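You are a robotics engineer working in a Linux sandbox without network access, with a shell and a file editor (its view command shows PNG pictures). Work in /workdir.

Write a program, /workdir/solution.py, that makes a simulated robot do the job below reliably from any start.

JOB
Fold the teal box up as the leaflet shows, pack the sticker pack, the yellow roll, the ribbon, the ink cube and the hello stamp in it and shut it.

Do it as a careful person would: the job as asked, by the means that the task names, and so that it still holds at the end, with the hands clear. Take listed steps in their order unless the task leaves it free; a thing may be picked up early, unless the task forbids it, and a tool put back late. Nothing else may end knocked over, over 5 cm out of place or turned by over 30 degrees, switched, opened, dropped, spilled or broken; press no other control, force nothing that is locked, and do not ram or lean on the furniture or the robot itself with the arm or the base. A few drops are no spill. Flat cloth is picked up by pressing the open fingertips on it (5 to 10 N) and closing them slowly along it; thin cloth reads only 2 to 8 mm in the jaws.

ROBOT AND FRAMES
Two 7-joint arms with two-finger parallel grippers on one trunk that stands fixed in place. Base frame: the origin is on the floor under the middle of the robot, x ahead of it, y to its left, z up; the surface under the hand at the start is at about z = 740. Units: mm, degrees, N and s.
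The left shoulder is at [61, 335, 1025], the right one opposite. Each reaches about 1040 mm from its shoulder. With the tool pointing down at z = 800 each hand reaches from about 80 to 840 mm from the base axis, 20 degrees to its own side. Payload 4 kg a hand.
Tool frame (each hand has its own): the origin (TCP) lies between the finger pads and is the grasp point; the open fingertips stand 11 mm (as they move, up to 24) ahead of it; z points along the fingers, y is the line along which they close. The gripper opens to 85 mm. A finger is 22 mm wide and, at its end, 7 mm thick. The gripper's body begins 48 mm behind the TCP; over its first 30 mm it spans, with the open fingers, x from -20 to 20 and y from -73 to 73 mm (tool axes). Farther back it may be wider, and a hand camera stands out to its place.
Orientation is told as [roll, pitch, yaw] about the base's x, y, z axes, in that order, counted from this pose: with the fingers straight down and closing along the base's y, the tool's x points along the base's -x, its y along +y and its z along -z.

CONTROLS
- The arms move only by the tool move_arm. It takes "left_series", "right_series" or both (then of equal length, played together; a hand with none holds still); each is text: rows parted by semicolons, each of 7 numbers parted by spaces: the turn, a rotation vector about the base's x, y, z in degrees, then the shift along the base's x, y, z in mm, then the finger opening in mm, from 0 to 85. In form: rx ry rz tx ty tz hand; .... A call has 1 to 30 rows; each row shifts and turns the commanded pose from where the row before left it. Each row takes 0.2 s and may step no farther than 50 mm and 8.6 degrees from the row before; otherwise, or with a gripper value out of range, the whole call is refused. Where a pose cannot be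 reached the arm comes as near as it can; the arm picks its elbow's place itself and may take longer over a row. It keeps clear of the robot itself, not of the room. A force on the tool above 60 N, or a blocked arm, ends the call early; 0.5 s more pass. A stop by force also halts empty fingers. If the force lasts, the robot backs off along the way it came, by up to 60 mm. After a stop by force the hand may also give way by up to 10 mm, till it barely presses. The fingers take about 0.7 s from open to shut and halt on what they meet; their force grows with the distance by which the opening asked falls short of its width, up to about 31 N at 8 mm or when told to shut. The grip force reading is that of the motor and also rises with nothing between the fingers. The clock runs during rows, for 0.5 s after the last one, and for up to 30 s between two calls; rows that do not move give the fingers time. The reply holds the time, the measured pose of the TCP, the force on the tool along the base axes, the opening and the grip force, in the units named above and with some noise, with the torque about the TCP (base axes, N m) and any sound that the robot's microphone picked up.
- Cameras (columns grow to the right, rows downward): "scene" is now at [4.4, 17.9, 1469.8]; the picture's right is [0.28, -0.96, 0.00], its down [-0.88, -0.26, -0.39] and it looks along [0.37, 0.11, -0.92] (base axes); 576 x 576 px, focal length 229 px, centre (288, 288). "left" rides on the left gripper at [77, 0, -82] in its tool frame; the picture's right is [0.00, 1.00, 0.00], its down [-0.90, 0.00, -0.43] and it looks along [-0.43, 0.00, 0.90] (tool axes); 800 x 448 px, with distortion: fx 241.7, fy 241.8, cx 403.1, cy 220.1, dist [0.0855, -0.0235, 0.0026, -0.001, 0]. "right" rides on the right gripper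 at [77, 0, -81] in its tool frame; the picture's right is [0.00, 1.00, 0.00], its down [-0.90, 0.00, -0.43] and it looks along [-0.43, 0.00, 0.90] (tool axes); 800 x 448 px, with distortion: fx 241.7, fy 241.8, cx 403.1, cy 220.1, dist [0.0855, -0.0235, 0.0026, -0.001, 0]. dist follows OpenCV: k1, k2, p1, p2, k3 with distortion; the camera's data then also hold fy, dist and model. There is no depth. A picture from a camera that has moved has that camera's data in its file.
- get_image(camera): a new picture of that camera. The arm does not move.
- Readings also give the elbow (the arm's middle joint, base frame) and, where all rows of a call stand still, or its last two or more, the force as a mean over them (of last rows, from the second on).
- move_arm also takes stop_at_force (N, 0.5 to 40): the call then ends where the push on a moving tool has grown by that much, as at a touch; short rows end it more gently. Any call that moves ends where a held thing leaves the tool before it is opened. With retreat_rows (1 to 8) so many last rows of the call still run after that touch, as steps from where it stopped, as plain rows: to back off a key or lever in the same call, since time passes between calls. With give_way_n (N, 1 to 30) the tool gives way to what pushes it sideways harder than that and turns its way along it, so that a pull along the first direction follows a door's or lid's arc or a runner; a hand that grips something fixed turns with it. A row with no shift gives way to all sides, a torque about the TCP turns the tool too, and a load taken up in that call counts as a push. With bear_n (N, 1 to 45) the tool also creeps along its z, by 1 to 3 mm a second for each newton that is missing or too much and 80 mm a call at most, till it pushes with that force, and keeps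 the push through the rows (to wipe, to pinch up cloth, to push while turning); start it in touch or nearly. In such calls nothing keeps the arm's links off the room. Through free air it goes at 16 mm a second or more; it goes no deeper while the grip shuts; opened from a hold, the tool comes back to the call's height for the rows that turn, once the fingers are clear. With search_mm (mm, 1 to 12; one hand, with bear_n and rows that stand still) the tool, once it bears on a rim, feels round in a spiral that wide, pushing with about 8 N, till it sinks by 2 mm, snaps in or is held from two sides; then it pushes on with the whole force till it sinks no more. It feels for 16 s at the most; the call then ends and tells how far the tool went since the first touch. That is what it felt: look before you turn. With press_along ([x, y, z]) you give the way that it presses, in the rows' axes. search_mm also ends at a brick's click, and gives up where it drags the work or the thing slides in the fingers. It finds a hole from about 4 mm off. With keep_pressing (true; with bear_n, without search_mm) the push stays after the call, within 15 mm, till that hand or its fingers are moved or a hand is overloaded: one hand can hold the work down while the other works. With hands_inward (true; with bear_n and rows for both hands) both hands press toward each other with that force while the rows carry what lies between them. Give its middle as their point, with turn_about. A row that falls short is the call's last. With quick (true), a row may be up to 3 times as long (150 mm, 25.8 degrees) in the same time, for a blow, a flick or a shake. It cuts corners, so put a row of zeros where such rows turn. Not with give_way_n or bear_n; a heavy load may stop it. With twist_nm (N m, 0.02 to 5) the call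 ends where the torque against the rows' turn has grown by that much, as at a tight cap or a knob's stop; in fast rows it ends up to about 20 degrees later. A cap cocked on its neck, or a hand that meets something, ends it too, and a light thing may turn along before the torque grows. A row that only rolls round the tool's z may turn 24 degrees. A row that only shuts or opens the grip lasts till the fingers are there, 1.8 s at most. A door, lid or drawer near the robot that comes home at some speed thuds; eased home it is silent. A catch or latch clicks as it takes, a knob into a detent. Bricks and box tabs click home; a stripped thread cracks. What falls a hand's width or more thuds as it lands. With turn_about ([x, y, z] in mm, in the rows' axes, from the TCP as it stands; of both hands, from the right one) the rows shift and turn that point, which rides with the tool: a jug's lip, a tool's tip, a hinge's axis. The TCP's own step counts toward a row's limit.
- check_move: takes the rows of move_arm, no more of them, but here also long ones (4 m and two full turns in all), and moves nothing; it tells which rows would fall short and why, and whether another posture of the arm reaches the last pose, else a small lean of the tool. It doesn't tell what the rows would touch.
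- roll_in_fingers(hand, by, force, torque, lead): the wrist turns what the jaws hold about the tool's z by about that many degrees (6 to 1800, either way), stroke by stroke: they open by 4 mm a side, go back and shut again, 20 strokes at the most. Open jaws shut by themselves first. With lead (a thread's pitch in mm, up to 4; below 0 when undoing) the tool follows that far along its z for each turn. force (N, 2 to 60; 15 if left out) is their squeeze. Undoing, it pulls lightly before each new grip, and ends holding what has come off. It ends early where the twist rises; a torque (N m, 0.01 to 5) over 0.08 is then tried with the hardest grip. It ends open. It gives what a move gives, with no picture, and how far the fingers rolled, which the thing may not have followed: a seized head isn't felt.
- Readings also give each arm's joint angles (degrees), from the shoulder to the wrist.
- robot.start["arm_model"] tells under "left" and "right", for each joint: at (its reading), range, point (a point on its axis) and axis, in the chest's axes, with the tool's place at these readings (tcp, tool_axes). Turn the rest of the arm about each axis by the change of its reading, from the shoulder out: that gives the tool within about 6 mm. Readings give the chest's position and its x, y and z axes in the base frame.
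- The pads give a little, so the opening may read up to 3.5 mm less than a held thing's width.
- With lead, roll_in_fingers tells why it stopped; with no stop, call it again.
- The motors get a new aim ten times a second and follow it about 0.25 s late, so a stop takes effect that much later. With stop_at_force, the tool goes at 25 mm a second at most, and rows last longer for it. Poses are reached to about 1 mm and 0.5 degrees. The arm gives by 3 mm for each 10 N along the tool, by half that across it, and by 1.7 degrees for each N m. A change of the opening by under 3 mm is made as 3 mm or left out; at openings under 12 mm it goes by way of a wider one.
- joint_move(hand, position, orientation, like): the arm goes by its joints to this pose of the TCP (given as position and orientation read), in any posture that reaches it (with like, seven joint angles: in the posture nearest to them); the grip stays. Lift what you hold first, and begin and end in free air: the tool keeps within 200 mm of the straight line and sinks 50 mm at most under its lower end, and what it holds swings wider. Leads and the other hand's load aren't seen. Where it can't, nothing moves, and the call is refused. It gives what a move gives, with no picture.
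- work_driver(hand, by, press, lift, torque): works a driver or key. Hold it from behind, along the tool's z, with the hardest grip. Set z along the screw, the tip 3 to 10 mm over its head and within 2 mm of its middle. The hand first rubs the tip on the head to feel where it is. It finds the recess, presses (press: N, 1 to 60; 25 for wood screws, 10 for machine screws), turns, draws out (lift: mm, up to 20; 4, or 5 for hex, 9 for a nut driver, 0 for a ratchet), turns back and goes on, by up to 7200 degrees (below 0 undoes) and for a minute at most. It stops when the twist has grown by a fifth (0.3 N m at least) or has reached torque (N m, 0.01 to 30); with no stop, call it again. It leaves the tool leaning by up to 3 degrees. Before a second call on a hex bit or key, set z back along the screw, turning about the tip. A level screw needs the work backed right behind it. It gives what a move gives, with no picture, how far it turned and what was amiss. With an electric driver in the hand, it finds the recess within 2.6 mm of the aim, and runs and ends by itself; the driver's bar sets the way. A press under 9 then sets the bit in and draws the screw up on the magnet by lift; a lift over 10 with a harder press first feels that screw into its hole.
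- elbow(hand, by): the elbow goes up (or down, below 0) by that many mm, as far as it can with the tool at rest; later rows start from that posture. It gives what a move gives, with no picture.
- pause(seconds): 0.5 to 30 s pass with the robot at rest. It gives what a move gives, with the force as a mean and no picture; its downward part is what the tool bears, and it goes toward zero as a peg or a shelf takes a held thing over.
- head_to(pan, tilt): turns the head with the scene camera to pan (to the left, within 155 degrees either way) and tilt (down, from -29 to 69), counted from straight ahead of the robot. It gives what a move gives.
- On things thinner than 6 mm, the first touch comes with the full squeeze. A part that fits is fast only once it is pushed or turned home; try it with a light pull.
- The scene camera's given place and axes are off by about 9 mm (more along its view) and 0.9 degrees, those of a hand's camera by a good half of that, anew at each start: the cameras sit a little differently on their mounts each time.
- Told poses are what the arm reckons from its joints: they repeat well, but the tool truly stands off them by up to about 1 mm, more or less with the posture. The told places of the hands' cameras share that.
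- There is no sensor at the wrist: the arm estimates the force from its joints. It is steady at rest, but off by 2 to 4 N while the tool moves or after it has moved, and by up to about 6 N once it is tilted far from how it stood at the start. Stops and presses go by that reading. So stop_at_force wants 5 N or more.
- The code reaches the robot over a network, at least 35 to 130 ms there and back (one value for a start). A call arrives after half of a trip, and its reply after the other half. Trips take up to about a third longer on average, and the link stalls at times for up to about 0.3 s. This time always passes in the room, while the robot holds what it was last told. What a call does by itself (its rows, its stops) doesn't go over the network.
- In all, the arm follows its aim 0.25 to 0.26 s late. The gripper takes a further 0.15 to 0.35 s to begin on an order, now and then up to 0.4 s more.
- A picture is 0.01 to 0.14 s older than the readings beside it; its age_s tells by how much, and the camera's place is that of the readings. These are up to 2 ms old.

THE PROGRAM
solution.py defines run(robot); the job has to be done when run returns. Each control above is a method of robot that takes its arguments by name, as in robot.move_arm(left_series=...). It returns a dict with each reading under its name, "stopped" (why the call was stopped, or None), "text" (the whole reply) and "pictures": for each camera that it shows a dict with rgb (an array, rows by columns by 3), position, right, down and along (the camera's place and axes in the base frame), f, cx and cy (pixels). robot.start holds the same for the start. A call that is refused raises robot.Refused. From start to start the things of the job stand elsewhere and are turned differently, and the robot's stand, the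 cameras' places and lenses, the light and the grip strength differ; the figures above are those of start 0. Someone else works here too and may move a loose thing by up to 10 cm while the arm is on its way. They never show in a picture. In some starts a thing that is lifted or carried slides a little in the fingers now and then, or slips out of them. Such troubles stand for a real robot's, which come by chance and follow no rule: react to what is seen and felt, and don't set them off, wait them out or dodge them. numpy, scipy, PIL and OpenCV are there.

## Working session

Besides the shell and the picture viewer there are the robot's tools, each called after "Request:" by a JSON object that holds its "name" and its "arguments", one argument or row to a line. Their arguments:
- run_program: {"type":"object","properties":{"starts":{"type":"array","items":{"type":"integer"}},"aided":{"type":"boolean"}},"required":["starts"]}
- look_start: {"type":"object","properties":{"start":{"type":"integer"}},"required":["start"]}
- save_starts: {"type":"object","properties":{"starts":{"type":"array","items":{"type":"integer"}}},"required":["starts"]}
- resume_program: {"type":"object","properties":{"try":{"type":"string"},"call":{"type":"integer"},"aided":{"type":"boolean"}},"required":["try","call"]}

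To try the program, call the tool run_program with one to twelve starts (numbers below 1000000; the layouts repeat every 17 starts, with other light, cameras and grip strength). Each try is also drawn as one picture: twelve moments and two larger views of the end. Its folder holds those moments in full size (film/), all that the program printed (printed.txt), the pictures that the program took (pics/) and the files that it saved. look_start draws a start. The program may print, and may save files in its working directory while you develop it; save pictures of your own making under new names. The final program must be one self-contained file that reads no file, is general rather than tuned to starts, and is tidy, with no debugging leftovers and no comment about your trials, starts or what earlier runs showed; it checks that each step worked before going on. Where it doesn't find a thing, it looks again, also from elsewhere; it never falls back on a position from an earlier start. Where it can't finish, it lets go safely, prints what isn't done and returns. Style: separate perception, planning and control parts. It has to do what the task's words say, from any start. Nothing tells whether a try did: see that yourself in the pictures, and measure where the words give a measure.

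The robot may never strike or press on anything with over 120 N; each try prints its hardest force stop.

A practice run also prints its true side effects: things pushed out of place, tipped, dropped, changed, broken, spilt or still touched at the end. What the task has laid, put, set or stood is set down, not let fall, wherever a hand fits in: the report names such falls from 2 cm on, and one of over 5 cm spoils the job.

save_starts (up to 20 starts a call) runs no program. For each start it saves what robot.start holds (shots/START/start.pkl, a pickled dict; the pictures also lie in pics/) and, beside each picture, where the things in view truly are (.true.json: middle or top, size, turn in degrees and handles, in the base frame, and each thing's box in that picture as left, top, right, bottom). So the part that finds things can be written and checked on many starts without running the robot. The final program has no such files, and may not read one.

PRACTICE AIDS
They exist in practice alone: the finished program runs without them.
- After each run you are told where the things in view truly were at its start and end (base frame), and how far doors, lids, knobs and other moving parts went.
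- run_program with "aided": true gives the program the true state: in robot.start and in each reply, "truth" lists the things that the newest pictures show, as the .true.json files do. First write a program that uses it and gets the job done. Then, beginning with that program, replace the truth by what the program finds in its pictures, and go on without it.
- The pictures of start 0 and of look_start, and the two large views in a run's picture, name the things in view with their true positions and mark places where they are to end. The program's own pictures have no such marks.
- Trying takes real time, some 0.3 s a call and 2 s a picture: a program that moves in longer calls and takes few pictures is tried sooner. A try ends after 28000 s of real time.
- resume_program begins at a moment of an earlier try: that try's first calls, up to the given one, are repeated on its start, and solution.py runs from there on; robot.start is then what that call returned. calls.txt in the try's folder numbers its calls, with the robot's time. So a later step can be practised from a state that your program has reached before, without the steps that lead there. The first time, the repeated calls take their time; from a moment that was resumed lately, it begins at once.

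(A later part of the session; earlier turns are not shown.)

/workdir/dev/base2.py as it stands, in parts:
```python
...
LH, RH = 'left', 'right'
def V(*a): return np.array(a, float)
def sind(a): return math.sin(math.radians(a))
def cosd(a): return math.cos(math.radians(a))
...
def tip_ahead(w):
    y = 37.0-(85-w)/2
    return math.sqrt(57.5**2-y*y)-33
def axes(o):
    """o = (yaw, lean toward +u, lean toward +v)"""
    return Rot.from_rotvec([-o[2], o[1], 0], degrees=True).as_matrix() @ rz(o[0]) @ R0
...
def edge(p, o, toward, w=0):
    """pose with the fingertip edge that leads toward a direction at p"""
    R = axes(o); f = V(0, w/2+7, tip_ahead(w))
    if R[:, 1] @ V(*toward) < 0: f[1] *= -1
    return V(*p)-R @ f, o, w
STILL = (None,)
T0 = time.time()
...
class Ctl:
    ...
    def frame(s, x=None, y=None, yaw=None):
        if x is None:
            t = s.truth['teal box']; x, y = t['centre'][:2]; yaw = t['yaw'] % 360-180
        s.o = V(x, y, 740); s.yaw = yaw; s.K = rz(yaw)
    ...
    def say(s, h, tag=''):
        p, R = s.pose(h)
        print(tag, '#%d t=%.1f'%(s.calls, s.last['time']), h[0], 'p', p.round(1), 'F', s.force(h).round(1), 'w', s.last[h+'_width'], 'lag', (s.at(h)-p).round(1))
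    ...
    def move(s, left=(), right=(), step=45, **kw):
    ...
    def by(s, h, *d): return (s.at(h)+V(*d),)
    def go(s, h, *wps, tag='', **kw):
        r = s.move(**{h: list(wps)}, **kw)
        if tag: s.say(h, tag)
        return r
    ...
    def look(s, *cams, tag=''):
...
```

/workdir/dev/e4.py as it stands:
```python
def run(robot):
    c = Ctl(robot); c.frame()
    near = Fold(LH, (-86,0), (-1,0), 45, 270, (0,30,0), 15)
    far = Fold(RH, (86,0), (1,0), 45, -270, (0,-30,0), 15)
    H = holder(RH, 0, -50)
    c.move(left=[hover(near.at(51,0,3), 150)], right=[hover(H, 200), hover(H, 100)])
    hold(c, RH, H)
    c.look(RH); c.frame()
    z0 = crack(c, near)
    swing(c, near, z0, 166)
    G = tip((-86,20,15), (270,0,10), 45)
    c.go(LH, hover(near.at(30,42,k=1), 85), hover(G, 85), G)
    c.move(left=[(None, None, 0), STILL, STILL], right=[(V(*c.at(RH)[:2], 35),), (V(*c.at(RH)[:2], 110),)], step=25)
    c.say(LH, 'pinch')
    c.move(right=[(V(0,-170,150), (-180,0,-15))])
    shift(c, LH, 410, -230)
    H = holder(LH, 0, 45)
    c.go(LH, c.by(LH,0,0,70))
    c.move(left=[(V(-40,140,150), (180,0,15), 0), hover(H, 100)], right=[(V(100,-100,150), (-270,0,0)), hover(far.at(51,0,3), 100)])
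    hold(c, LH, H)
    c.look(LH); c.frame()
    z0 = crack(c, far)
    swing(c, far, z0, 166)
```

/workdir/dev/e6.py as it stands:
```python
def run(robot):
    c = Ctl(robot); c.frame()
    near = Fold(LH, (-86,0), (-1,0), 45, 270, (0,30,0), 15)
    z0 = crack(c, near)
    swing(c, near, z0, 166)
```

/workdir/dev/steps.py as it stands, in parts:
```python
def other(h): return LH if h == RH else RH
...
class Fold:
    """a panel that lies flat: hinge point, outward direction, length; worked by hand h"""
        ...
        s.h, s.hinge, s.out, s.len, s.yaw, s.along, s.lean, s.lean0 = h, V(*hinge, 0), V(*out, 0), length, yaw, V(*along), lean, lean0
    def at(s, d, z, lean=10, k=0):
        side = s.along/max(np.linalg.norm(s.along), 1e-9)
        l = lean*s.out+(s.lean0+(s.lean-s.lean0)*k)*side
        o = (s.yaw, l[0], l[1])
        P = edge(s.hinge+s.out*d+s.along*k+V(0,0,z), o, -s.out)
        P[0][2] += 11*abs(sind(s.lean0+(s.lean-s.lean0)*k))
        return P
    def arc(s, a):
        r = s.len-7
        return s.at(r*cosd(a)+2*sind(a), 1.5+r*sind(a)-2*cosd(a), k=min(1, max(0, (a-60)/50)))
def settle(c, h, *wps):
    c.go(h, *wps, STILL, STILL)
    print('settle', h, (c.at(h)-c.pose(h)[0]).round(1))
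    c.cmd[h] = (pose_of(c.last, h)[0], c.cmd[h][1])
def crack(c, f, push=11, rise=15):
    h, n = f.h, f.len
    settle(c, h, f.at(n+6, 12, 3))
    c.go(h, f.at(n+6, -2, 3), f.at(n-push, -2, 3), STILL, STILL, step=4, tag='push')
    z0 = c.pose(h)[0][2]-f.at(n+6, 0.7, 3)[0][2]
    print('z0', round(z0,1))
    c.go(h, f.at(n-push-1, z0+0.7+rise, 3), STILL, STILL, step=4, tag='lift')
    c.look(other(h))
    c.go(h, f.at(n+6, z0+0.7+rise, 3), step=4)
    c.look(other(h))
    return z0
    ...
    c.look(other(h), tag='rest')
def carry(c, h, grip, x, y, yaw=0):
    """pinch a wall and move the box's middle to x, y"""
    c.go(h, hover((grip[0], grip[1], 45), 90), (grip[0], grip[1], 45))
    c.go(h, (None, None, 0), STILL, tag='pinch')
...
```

Request:
{"name": "resume_program", "arguments": {
  "try": "021_start14",
  "call": 7,
  "aided": true
}}

```text
start 14: the program ran to its end; ended at 37 s after 12 calls; force stops 0; side effects: order is still touched; picture: runs/022_start14/film.png
truly, at the start (base frame, mm): teal box middle [493.0, -213.0, 741.0], turned 179.0 degrees; sticker pack middle [442.0, 82.0, 748.0], turned -137.0 degrees; teal box inside top [493.0, -215.0, 743.0], turned 179.0 degrees; yellow roll middle [559.0, 100.0, 751.0], turned 87.0 degrees; ribbon middle [347.0, 65.0, 749.0], turned 105.0 degrees; ink cube middle [412.0, 184.0, 749.0], turned 37.0 degrees; hello stamp middle [506.0, 185.0, 750.0], turned -159.0 degrees; black thumb nut middle [550.0, 400.0, 867.0], turned -90.0 degrees; white drive gear middle [550.0, 400.0, 853.0], turned -90.0 degrees; orange collar middle [550.0, 400.0, 841.0], turned -90.0 degrees; new roller middle [500.0, 280.0, 754.0], turned -90.0 degrees; ball bearing middle [550.0, 400.0,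 829.0], turned -90.0 degrees; brass sleeve middle [550.0, 400.0, 815.0], turned -90.0 degrees; green guide wheel middle [550.0, 400.0, 801.0], turned -90.0 degrees; worn roller middle [550.0, 400.0, 782.0], turned -90.0 degrees; teal box front wall middle [494.0, -109.0, 741.0], turned to -0.0 degrees (shut 90.0, open 0.0)
truly, at the end (base frame, mm): teal box middle [496.0, -213.0, 741.0], turned 179.0 degrees; sticker pack middle [442.0, 82.0, 748.0], turned -137.0 degrees; teal box inside top [496.0, -215.0, 743.0], turned 179.0 degrees; yellow roll middle [559.0, 100.0, 751.0], turned 87.0 degrees; ribbon middle [347.0, 65.0, 749.0], turned 105.0 degrees; ink cube middle [412.0, 184.0, 749.0], turned 37.0 degrees; hello stamp middle [506.0, 185.0, 750.0], turned -159.0 degrees; teal box back wall middle [494.0, -318.0, 742.0], turned to 0.3 degrees (shut 90.0, open 0.0); teal box right side middle [386.0, -211.0, 741.0], turned to 0.1 degrees (shut 90.0, open 0.0); teal box right front ear middle [388.0, -105.0, 742.0], turned to -0.0 degrees (shut 90.0, open 0.0); teal box right back ear middle [385.0, -315.0, 742.0], turned to 0.1 degrees (shut 90.0, open 0.0); teal box left back ear middle [603.0, -319.0, 742.0], turned to 0.1 degrees (shut 90.0, open 0.0); teal box left side middle [605.0, -215.0, 742.0], turned to 0.1 degrees (shut 90.0, open 0.0); teal box lid middle [492.0, -417.0, 742.0], turned to -0.3 degrees (shut 90.0, open 0.0); teal box front wall middle [497.0, -109.0, 742.0], turned to -0.0 degrees (shut 90.0, open 0.0); teal box wall top middle [498.0, -83.0, 742.0], turned to -0.0 degrees (shut 90.0, open 0.0)
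truly, parts that move: teal box front wall turns from 90 (shut) to 0 (open) degrees: -0 at the start, -0 to -0 on the way, -0 at the end; teal box back wall turns from 90 (shut) to 0 (open) degrees: -0 at the start, -0 to 0.3 on the way, 0.3 at the end; teal box right back ear turns from 90 (shut) to 0 (open) degrees: 0 at the start, 0 to 0.1 on the way, 0.1 at the end; teal box left back ear turns from 90 (shut) to 0 (open) degrees: 0 at the start, 0 to 0.1 on the way, 0.1 at the end; teal box right side turns from 90 (shut) to 0 (open) degrees: 0 at the start, 0 to 0.1 on the way, 0.1 at the end; teal box left side turns from 90 (shut) to 0 (open) degrees: 0 at the start, 0 to 0.1 on the way, 0.1 at the end; teal box right front ear turns from 90 (shut) to 0 (open) degrees: -0 at the start, -0 to -0 on the way, -0 at the end; teal box lid turns from 90 (shut) to 0 (open) degrees: 0 at the start, -0.3 to 0 on the way, -0.3 at the end
settle left [-1.6 -0.4 -0.2]
push #2 t=18.9 l p [-137.    -2.2   24.2] F [-12.    3.3   7.7] w 0.0 lag [ 8.7  2.2 -2.4]
z0 -0.3
lift #3 t=20.9 l p [-127.3   -0.6   38.9] F [0.3 0.6 0.1] w 0.0 lag [0.  0.6 0.3]
LOOK #4 24s  box=495,-213,741/179/0
LOOK #6 28s  box=495,-213,741/179/0
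in #7 t=25.5 l p [-138.5   -1.7   24.3] F [-2.5  1.5  4.1] w 0.0 lag [ 1.4  1.7 -1. ]
60 #8 t=28.1 l p [-115.4   -0.9   56.4] F [-0.8  1.1  0. ] w 0.0 lag [0.8 0.9 0.2]
over #9 t=34.3 l p [-60.8  35.2  37. ] F [-1.1 -0.   0.5] w 0.0 lag [0.2 0.8 0.3]
LOOK #10 44s held box=496,-213,741/179/0
LOOK #12 49s rest box=496,-213,741/179/0
```

```bash
cd /workdir && python3 - <<'EOF'
s=open('dev/base2.py').read()
s=s.replace("STILL = (None,)",'''def pad(p, o, toward, w):
    """pose with the lower edge of the pad that faces toward a direction at p"""
    R = axes(o); f = V(0, w/2, tip_ahead(w))
    if R[:, 1] @ V(*toward) > 0: f[1] *= -1
    return V(*p)-R @ f, o, w
STILL = (None,)''')
open('dev/base2.py','w').write(s)
s=open('dev/steps.py').read()
s=s.replace("P = edge(s.hinge+s.out*d+s.along*k+V(0,0,z), o, -s.out)","P = pad(s.hinge+s.out*d+s.along*k+V(0,0,z), o, -s.out, 60)").replace("def at(s, d, z, lean=10, k=0)","def at(s, d, z, lean=12, k=0)")
s=s.replace(", 3)",", 5)").replace("0.7","0.6")
open('dev/steps.py','w').write(s)
EOF
cat dev/base2.py dev/steps.py dev/e6.py > solution.py; grep -n "f.at" dev/steps.py
```

```text
12:    """a panel that lies flat: hinge point, outward direction, length; worked by hand h"""
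15:    def at(s, d, z, lean=12, k=0):
31:    settle(c, h, f.at(n+6, 12, 5))
32:    c.go(h, f.at(n+6, -2, 5), f.at(n-push, -2, 5), STILL, STILL, step=4, tag='push')
33:    z0 = c.pose(h)[0][2]-f.at(n+6, 0.6, 5)[0][2]
35:    c.go(h, f.at(n-push-1, z0+0.6+rise, 5), STILL, STILL, step=4, tag='lift')
37:    c.go(h, f.at(n+6, z0+0.6+rise, 5), step=4)
42:    c.go(h, f.at(n+6, z0+1), f.at(n-5, z0+1), STILL, STILL, step=4, tag='in')
43:    c.go(h, *[f.at(n*cosd(a)-5, max(2.8, n*sind(a)-5)) for a in (10,15,20,25,32,40,50,60)], STILL, STILL, tag='60')
46:    c.go(h, *[f.arc(a) for a in range(top-12, 99, -12)], f.at(8, n-5, k=1), f.at(30, n-3, k=1), step=12)
```

Request:
{"name": "resume_program", "arguments": {
  "try": "021_start14",
  "call": 7,
  "aided": true
}}

```text
start 14: the program ran to its end; ended at 36 s after 12 calls; force stops 0; side effects: order is still touched; picture: runs/023_start14/film.png
truly, at the start (base frame, mm): teal box middle [493.0, -213.0, 741.0], turned 179.0 degrees; sticker pack middle [442.0, 82.0, 748.0], turned -137.0 degrees; teal box inside top [493.0, -215.0, 743.0], turned 179.0 degrees; yellow roll middle [559.0, 100.0, 751.0], turned 87.0 degrees; ribbon middle [347.0, 65.0, 749.0], turned 105.0 degrees; ink cube middle [412.0, 184.0, 749.0], turned 37.0 degrees; hello stamp middle [506.0, 185.0, 750.0], turned -159.0 degrees; black thumb nut middle [550.0, 400.0, 867.0], turned -90.0 degrees; white drive gear middle [550.0, 400.0, 853.0], turned -90.0 degrees; orange collar middle [550.0, 400.0, 841.0], turned -90.0 degrees; new roller middle [500.0, 280.0, 754.0], turned -90.0 degrees; ball bearing middle [550.0, 400.0, 829.0], turned -90.0 degrees; brass sleeve middle [550.0, 400.0, 815.0], turned -90.0 degrees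; green guide wheel middle [550.0, 400.0, 801.0], turned -90.0 degrees; worn roller middle [550.0, 400.0, 782.0], turned -90.0 degrees; teal box front wall middle [494.0, -109.0, 741.0], turned to -0.0 degrees (shut 90.0, open 0.0)
truly, at the end (base frame, mm): teal box middle [497.0, -214.0, 741.0], turned 179.0 degrees; sticker pack middle [442.0, 82.0, 748.0], turned -137.0 degrees; teal box inside top [497.0, -215.0, 743.0], turned 179.0 degrees; ribbon middle [347.0, 65.0, 749.0], turned 105.0 degrees; ink cube middle [412.0, 184.0, 749.0], turned 37.0 degrees; hello stamp middle [506.0, 185.0, 750.0], turned -159.0 degrees; teal box back wall middle [495.0, -318.0, 742.0], turned to 0.3 degrees (shut 90.0, open 0.0); teal box right side middle [388.0, -211.0, 742.0], turned to 1.2 degrees (shut 90.0, open 0.0); teal box right front ear middle [390.0, -105.0, 742.0], turned to -0.0 degrees (shut 90.0, open 0.0); teal box right back ear middle [386.0, -315.0, 742.0], turned to 0.1 degrees (shut 90.0, open 0.0); teal box left back ear middle [604.0, -319.0, 742.0], turned to 0.1 degrees (shut 90.0, open 0.0); teal box left side middle [606.0, -216.0, 742.0], turned to 0.1 degrees (shut 90.0, open 0.0); teal box front wall middle [499.0, -109.0, 742.0], turned to -0.0 degrees (shut 90.0, open 0.0); teal box lid middle [493.0, -417.0, 742.0], turned to -0.3 degrees (shut 90.0, open 0.0); teal box wall top middle [499.0, -83.0, 742.0], turned to -0.0 degrees (shut 90.0, open 0.0); teal box inner wall middle [500.0, -58.0, 742.0], turned to -0.0 degrees (shut 90.0, open 0.0)
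truly, parts that move: teal box front wall turns from 90 (shut) to 0 (open) degrees: -0 at the start, -0 to -0 on the way, -0 at the end; teal box back wall turns from 90 (shut) to 0 (open) degrees: 0.1 at the start, 0.1 to 0.3 on the way, 0.3 at the end; teal box right back ear turns from 90 (shut) to 0 (open) degrees: 0.1 at the start, 0.1 to 0.1 on the way, 0.1 at the end; teal box left back ear turns from 90 (shut) to 0 (open) degrees: 0.1 at the start, 0.1 to 0.1 on the way, 0.1 at the end; teal box right side turns from 90 (shut) to 0 (open) degrees: 0.1 at the start, 0.1 to 12.8 on the way, 1.2 at the end; teal box left side turns from 90 (shut) to 0 (open) degrees: 0.1 at the start, 0.1 to 0.1 on the way, 0.1 at the end; teal box lid turns from 90 (shut) to 0 (open) degrees: -0.1 at the start, -0.3 to -0.1 on the way, -0.3 at the end; teal box right lid wing turns from 90 (shut) to 0 (open) degrees: 0 at the start, 0 to 0 on the way, -0 at the end
settle left [-0.1 -0.1 -0. ]
push #2 t=18.2 l p [-99.8  -1.5  21.1] F [-10.6   4.5   6.2] w 62.4 lag [ 8.   1.5 -1.5]
z0 -1.1
lift #3 t=20.2 l p [-97.1  -0.4  32.1] F [-7.   1.  -2.3] w 61.2 lag [6.3 0.4 4. ]
LOOK #4 15s  box=497,-214,741/179/0 Nside=12.8
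LOOK #6 20s  box=497,-214,741/179/0
in #7 t=24.3 l p [-101.5   -1.3   25.6] F [-3.2  0.5  1.8] w 60.8 lag [ 0.9  1.3 -0.8]
60 #8 t=26.9 l p [-78.   -0.1  58.5] F [-1.   0.7  0. ] w 60.0 lag [-0.1  0.1  0.3]
over #9 t=33.2 l p [-23.6  35.2  39. ] F [-0.4  1.   0.6] w 60.0 lag [-0.6  0.5  0.6]
LOOK #10 43s held box=497,-214,741/179/0 Nside=1.2
LOOK #12 49s rest box=497,-214,741/179/0 Nside=1.2
```

```bash
cd /workdir && python3 - <<'EOF'
s=open('dev/steps.py').read()
a=s.index('def crack'); b=s.index('def carry')
s=s[:a]+'''def crack(c, f, push=10):
    h, n = f.h, f.len
    settle(c, h, f.at(n+6, 12, 5))
    c.go(h, f.at(n+6, -2, 5), f.at(n-push, -2, 5), STILL, STILL, step=4, tag='push')
    def P(a, r, lead): return f.at(r*cosd(a)-lead*sind(a), 0.6+r*sind(a)+lead*cosd(a), 5)
    c.go(h, *[P(a, n-push, 4) for a in (0,6,12,18,24,30)], STILL, STILL, tag='lift')
    c.look(other(h))
    c.go(h, P(24, n-push, 3), P(19, n-push, 2), P(14, n-push, 1), P(14, n-4, 1), P(14, n+1, 1), P(14, n+7, 1))
    c.look(other(h))
def swing(c, f, top):
    h, n = f.h, f.len
    c.go(h, f.at(n+6, 2.5), f.at(n-5, 2.5), step=5)
    c.go(h, *[f.at(n*cosd(a)-5, max(2.8, n*sind(a)-5)) for a in (15,20,25,32,40,50,60)], STILL, STILL, tag='60')
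    c.go(h, *[f.arc(a) for a in range(70, top, 8)], f.arc(top), *[STILL]*15, tag='over')
    c.look(other(h), tag='held')
    c.go(h, *[f.arc(a) for a in range(top-12, 99, -12)], f.at(8, n-5, k=1), f.at(22, n-3, k=1), step=12)
    c.look(other(h), tag='rest')
'''+s[b:]
open('dev/steps.py','w').write(s)
EOF
sed -i 's/z0 = crack/crack/; s/swing(c, \([a-z]*\), z0, /swing(c, \1, /' dev/e4.py dev/e6.py
cat dev/base2.py dev/steps.py dev/e6.py > solution.py
```

```text
(no output)
```

Request:
{"name": "resume_program", "arguments": {
  "try": "021_start14",
  "call": 7,
  "aided": true
}}

```text
start 14: the program ran to its end; ended at 36 s after 12 calls; force stops 0; side effects: order is still touched; picture: runs/024_start14/film.png
truly, at the start (base frame, mm): teal box middle [493.0, -213.0, 741.0], turned 179.0 degrees; sticker pack middle [442.0, 82.0, 748.0], turned -137.0 degrees; teal box inside top [493.0, -215.0, 743.0], turned 179.0 degrees; yellow roll middle [559.0, 100.0, 751.0], turned 87.0 degrees; ribbon middle [347.0, 65.0, 749.0], turned 105.0 degrees; ink cube middle [412.0, 184.0, 749.0], turned 37.0 degrees; hello stamp middle [506.0, 185.0, 750.0], turned -159.0 degrees; black thumb nut middle [550.0, 400.0, 867.0], turned -90.0 degrees; white drive gear middle [550.0, 400.0, 853.0], turned -90.0 degrees; orange collar middle [550.0, 400.0, 841.0], turned -90.0 degrees; new roller middle [500.0, 280.0, 754.0], turned -90.0 degrees; ball bearing middle [550.0, 400.0, 829.0], turned -90.0 degrees; brass sleeve middle [550.0, 400.0, 815.0], turned -90.0 degrees; green guide wheel middle [550.0, 400.0, 801.0], turned -90.0 degrees; worn roller middle [550.0, 400.0, 782.0], turned -90.0 degrees; teal box front wall middle [494.0, -109.0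, 741.0], turned to -0.0 degrees (shut 90.0, open 0.0)
truly, at the end (base frame, mm): teal box middle [496.0, -213.0, 741.0], turned 179.0 degrees; sticker pack middle [442.0, 82.0, 748.0], turned -137.0 degrees; teal box inside top [496.0, -215.0, 743.0], turned 179.0 degrees; ribbon middle [347.0, 65.0, 749.0], turned 105.0 degrees; ink cube middle [412.0, 184.0, 749.0], turned 37.0 degrees; hello stamp middle [506.0, 185.0, 750.0], turned -159.0 degrees; teal box back wall middle [494.0, -318.0, 742.0], turned to 0.3 degrees (shut 90.0, open 0.0); teal box right side middle [387.0, -211.0, 741.0], turned to 0.1 degrees (shut 90.0, open 0.0); teal box right front ear middle [389.0, -105.0, 742.0], turned to -0.0 degrees (shut 90.0, open 0.0); teal box right back ear middle [385.0, -315.0, 742.0], turned to 0.2 degrees (shut 90.0, open 0.0); teal box left back ear middle [603.0, -319.0, 742.0], turned to 0.1 degrees (shut 90.0, open 0.0); teal box front wall middle [498.0, -109.0, 742.0], turned to -0.0 degrees (shut 90.0, open 0.0); teal box left side middle [605.0, -215.0, 742.0], turned to 0.1 degrees (shut 90.0, open 0.0); teal box lid middle [492.0, -417.0, 742.0], turned to -0.4 degrees (shut 90.0, open 0.0); teal box wall top middle [499.0, -83.0, 742.0], turned to -0.0 degrees (shut 90.0, open 0.0); teal box inner wall middle [499.0, -58.0, 742.0], turned to -0.0 degrees (shut 90.0, open 0.0)
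truly, parts that move: teal box front wall turns from 90 (shut) to 0 (open) degrees: -0 at the start, -0 to -0 on the way, -0 at the end; teal box back wall turns from 90 (shut) to 0 (open) degrees: 0.1 at the start, 0.1 to 0.3 on the way, 0.3 at the end; teal box right back ear turns from 90 (shut) to 0 (open) degrees: 0.1 at the start, 0.1 to 0.2 on the way, 0.2 at the end; teal box left back ear turns from 90 (shut) to 0 (open) degrees: 0.1 at the start, 0.1 to 0.1 on the way, 0.1 at the end; teal box right side turns from 90 (shut) to 0 (open) degrees: 0.1 at the start, 0.1 to 0.1 on the way, 0.1 at the end; teal box left side turns from 90 (shut) to 0 (open) degrees: 0.1 at the start, 0.1 to 0.1 on the way, 0.1 at the end; teal box lid turns from 90 (shut) to 0 (open) degrees: -0.1 at the start, -0.4 to -0.1 on the way, -0.4 at the end; teal box right lid wing turns from 90 (shut) to 0 (open) degrees: 0 at the start, 0 to 0 on the way, -0 at the end
settle left [ 0.  -0.   0.1]
push #2 t=17.9 l p [-100.6   -1.4   21.1] F [-10.4   2.3   6.1] w 62.0 lag [ 7.8  1.4 -1.5]
lift #3 t=20.2 l p [-85.4  -0.4  43. ] F [ 0.6  0.9 -0.2] w 60.0 lag [-0.7  0.4  0.1]
LOOK #4 12s  box=496,-213,741/179/0
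LOOK #6 16s  box=496,-213,741/179/0
60 #8 t=26.3 l p [-77.9  -0.2  58.8] F [-0.8  0.9 -0.5] w 60.0 lag [-0.2  0.2  0. ]
over #9 t=32.5 l p [-24.1  35.1  39.5] F [-0.2 -0.7 -0.3] w 60.0 lag [-0.1  0.6  0.1]
LOOK #10 32s held box=496,-213,741/179/0
LOOK #12 38s rest box=496,-213,741/179/0
```

```bash
cd /workdir && cat > dev/e6.py <<'EOF'
def run(robot):
    c = Ctl(robot); c.frame()
    f = Fold(LH, (-86,0), (-1,0), 45, 270, (0,30,0), 15)
    h, n, push = LH, 45, 16
    c.go(RH, c.by(RH,0,0,-6), step=3)
    settle(c, h, f.at(n+6, 12, 6))
    c.go(h, f.at(n+6, -2, 6), f.at(n-4, -2, 6), step=4)
    c.move(left=[f.at(n-push, -2, 6), STILL, STILL], right=[c.by(RH,-8,0,0)], step=3); c.say(LH); c.say(RH)
    def P(a, r, lead): return f.at(r*cosd(a)-lead*sind(a), 0.6+r*sind(a)+lead*cosd(a), 6)
    for a in (0,8,16,24,32,40):
        c.go(h, P(a, n-push, 4), STILL, STILL, step=3, tag='lift%d' % a)
        if a in (8, 24, 40): c.look(RH)
    c.say(RH)
    for a, l in ((30,2), (22,0), (16,-1)):
        c.go(h, P(a, n-push+4, l), STILL, STILL, step=3, tag='back%d' % a)
    c.look(RH)
    c.move(left=[P(16, n+7, 0)], right=[c.by(RH,8,0,0)], step=3)
    c.look(RH)
    swing(c, f, 166)
EOF
cat dev/base2.py dev/steps.py dev/e6.py > solution.py
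```

```text
(no output)
```

Request:
{"name": "resume_program", "arguments": {
  "try": "021_start14",
  "call": 7,
  "aided": true
}}

```text
start 14: the program ran to its end; ended at 50 s after 25 calls; force stops 0; side effects: order is still touched; picture: runs/025_start14/film.png
truly, at the start (base frame, mm): teal box middle [493.0, -213.0, 741.0], turned 179.0 degrees; sticker pack middle [442.0, 82.0, 748.0], turned -137.0 degrees; teal box inside top [493.0, -215.0, 743.0], turned 179.0 degrees; yellow roll middle [559.0, 100.0, 751.0], turned 87.0 degrees; ribbon middle [347.0, 65.0, 749.0], turned 105.0 degrees; ink cube middle [412.0, 184.0, 749.0], turned 37.0 degrees; hello stamp middle [506.0, 185.0, 750.0], turned -159.0 degrees; black thumb nut middle [550.0, 400.0, 867.0], turned -90.0 degrees; white drive gear middle [550.0, 400.0, 853.0], turned -90.0 degrees; orange collar middle [550.0, 400.0, 841.0], turned -90.0 degrees; new roller middle [500.0, 280.0, 754.0], turned -90.0 degrees; ball bearing middle [550.0, 400.0, 829.0], turned -90.0 degrees; brass sleeve middle [550.0, 400.0, 815.0], turned -90.0 degrees; green guide wheel middle [550.0, 400.0, 801.0], turned -90.0 degrees; worn roller middle [550.0, 400.0, 782.0], turned -90.0 degrees; teal box front wall middle [494.0, -109.0, 741.0], turned to -0.0 degrees (shut 90.0, open 0.0)
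truly, at the end (base frame, mm): teal box middle [496.0, -214.0, 741.0], turned 179.0 degrees; sticker pack middle [442.0, 82.0, 748.0], turned -137.0 degrees; teal box inside top [496.0, -215.0, 743.0], turned 179.0 degrees; ribbon middle [347.0, 65.0, 749.0], turned 105.0 degrees; ink cube middle [412.0, 184.0, 749.0], turned 37.0 degrees; hello stamp middle [506.0, 185.0, 750.0], turned -159.0 degrees; teal box back wall middle [494.0, -318.0, 741.0], turned to 0.4 degrees (shut 90.0, open 0.0); teal box right side middle [407.0, -212.0, 764.0], turned to 82.5 degrees (shut 90.0, open 0.0); teal box right front ear middle [403.0, -105.0, 763.0], turned to -13.1 degrees (shut 90.0, open 0.0); teal box right back ear middle [399.0, -314.0, 763.0], turned to -13.2 degrees (shut 90.0, open 0.0); teal box left back ear middle [603.0, -320.0, 742.0], turned to 0.4 degrees (shut 90.0, open 0.0); teal box front wall middle [498.0, -109.0, 742.0], turned to -0.0 degrees (shut 90.0, open 0.0); teal box left side middle [605.0, -216.0, 742.0], turned to 0.2 degrees (shut 90.0, open 0.0); teal box lid middle [492.0, -417.0, 742.0], turned to -0.3 degrees (shut 90.0, open 0.0); teal box wall top middle [499.0, -83.0, 742.0], turned to -0.0 degrees (shut 90.0, open 0.0); teal box inner wall middle [500.0, -58.0, 742.0], turned to -0.0 degrees (shut 90.0, open 0.0)
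truly, parts that move: teal box front wall turns from 90 (shut) to 0 (open) degrees: -0 at the start, -0 to -0 on the way, -0 at the end; teal box back wall turns from 90 (shut) to 0 (open) degrees: 0.1 at the start, 0.1 to 0.4 on the way, 0.4 at the end; teal box right back ear turns from 90 (shut) to 0 (open) degrees: 0.1 at the start, -33 to 0.2 on the way, -13.2 at the end; teal box left back ear turns from 90 (shut) to 0 (open) degrees: 0.1 at the start, 0.1 to 0.4 on the way, 0.4 at the end; teal box right side turns from 90 (shut) to 0 (open) degrees: 0.1 at the start, 0.1 to 148 on the way, 82.5 at the end; teal box left side turns from 90 (shut) to 0 (open) degrees: 0.1 at the start, 0.1 to 0.2 on the way, 0.2 at the end; teal box lid turns from 90 (shut) to 0 (open) degrees: -0.1 at the start, -0.3 to -0.1 on the way, -0.3 at the end; teal box right lid wing turns from 90 (shut) to 0 (open) degrees: 0 at the start, 0 to 0 on the way, 0 at the end
settle left [-1.1  0.5  0.5]
 #4 t=20.9 l p [-100.5   -1.3   21. ] F [-18.4   5.8   6.6] w 63.2 lag [13.3  1.3 -0.9]
 #4 t=20.9 r p [ -0.8 -63.1  28.2] F [ 4.3 -1.5 37.7] w 0.0 lag [-7.5 -0.1 -5.9]
lift0 #5 t=22.6 l p [-100.3   -1.1   22.6] F [-16.8   4.3  -0.4] w 62.8 lag [13.1  1.1  4.1]
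lift8 #6 t=24.0 l p [-99.7  -1.   26.1] F [-15.9   4.3  -0.9] w 62.4 lag [13.4  1.   4.5]
LOOK #7 21s  box=494,-213,741/179/0 Nside=6.6
lift16 #8 t=25.7 l p [-98.8  -0.8  30. ] F [-15.7   3.6  -1.2] w 62.4 lag [13.9  0.8  4.5]
lift24 #9 t=27.1 l p [-97.2  -0.8  33.9] F [-16.6   3.8  -1.1] w 62.8 lag [14.2  0.8  4.2]
LOOK #10 28s  box=495,-214,741/179/0 Nside=16.6
lift32 #11 t=28.7 l p [-94.8  -0.8  38.6] F [-18.3   5.2   1.5] w 62.8 lag [14.2  0.8  2.8]
lift40 #12 t=30.1 l p [-91.8  -0.8  43.9] F [-17.3   5.4   4.2] w 63.2 lag [14.   0.8  0.5]
LOOK #13 36s  box=495,-214,741/179/0 Nside=31.1
 #13 t=30.1 r p [  0.7 -63.5  28.1] F [ 6.1 -1.7 37.1] w 0.0 lag [-9.   0.3 -5.8]
back30 #14 t=31.9 l p [-95.1  -0.5  39.4] F [-11.3   2.3   2.3] w 62.0 lag [9.4 0.5 1.5]
back22 #15 t=33.5 l p [-97.2  -0.5  34. ] F [-10.7   4.2   3.4] w 62.0 lag [8.5 0.5 1. ]
back16 #16 t=34.9 l p [-98.3  -0.5  29.6] F [-10.7   4.7   4.5] w 62.0 lag [8.2 0.5 1.2]
LOOK #17 47s  box=495,-214,741/179/0 Nside=10.3
LOOK #19 53s  box=496,-214,741/179/0 Nside=12.6
60 #21 t=41.4 l p [-80.9  -0.8  58.8] F [-4.9  1.  -1.1] w 60.8 lag [2.8 0.8 0. ]
over #22 t=47.6 l p [-25.3  32.6  47.9] F [-7.   2.6 12. ] w 61.6 lag [ 1.1  3.1 -8.3]
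LOOK #23 76s held box=496,-214,741/179/0 Nbe=-33.0 Nfe=-33.0 Nside=148.0
LOOK #25 83s rest box=496,-214,741/179/0 Nbe=-13.2 Nfe=-13.1 Nside=82.5
```

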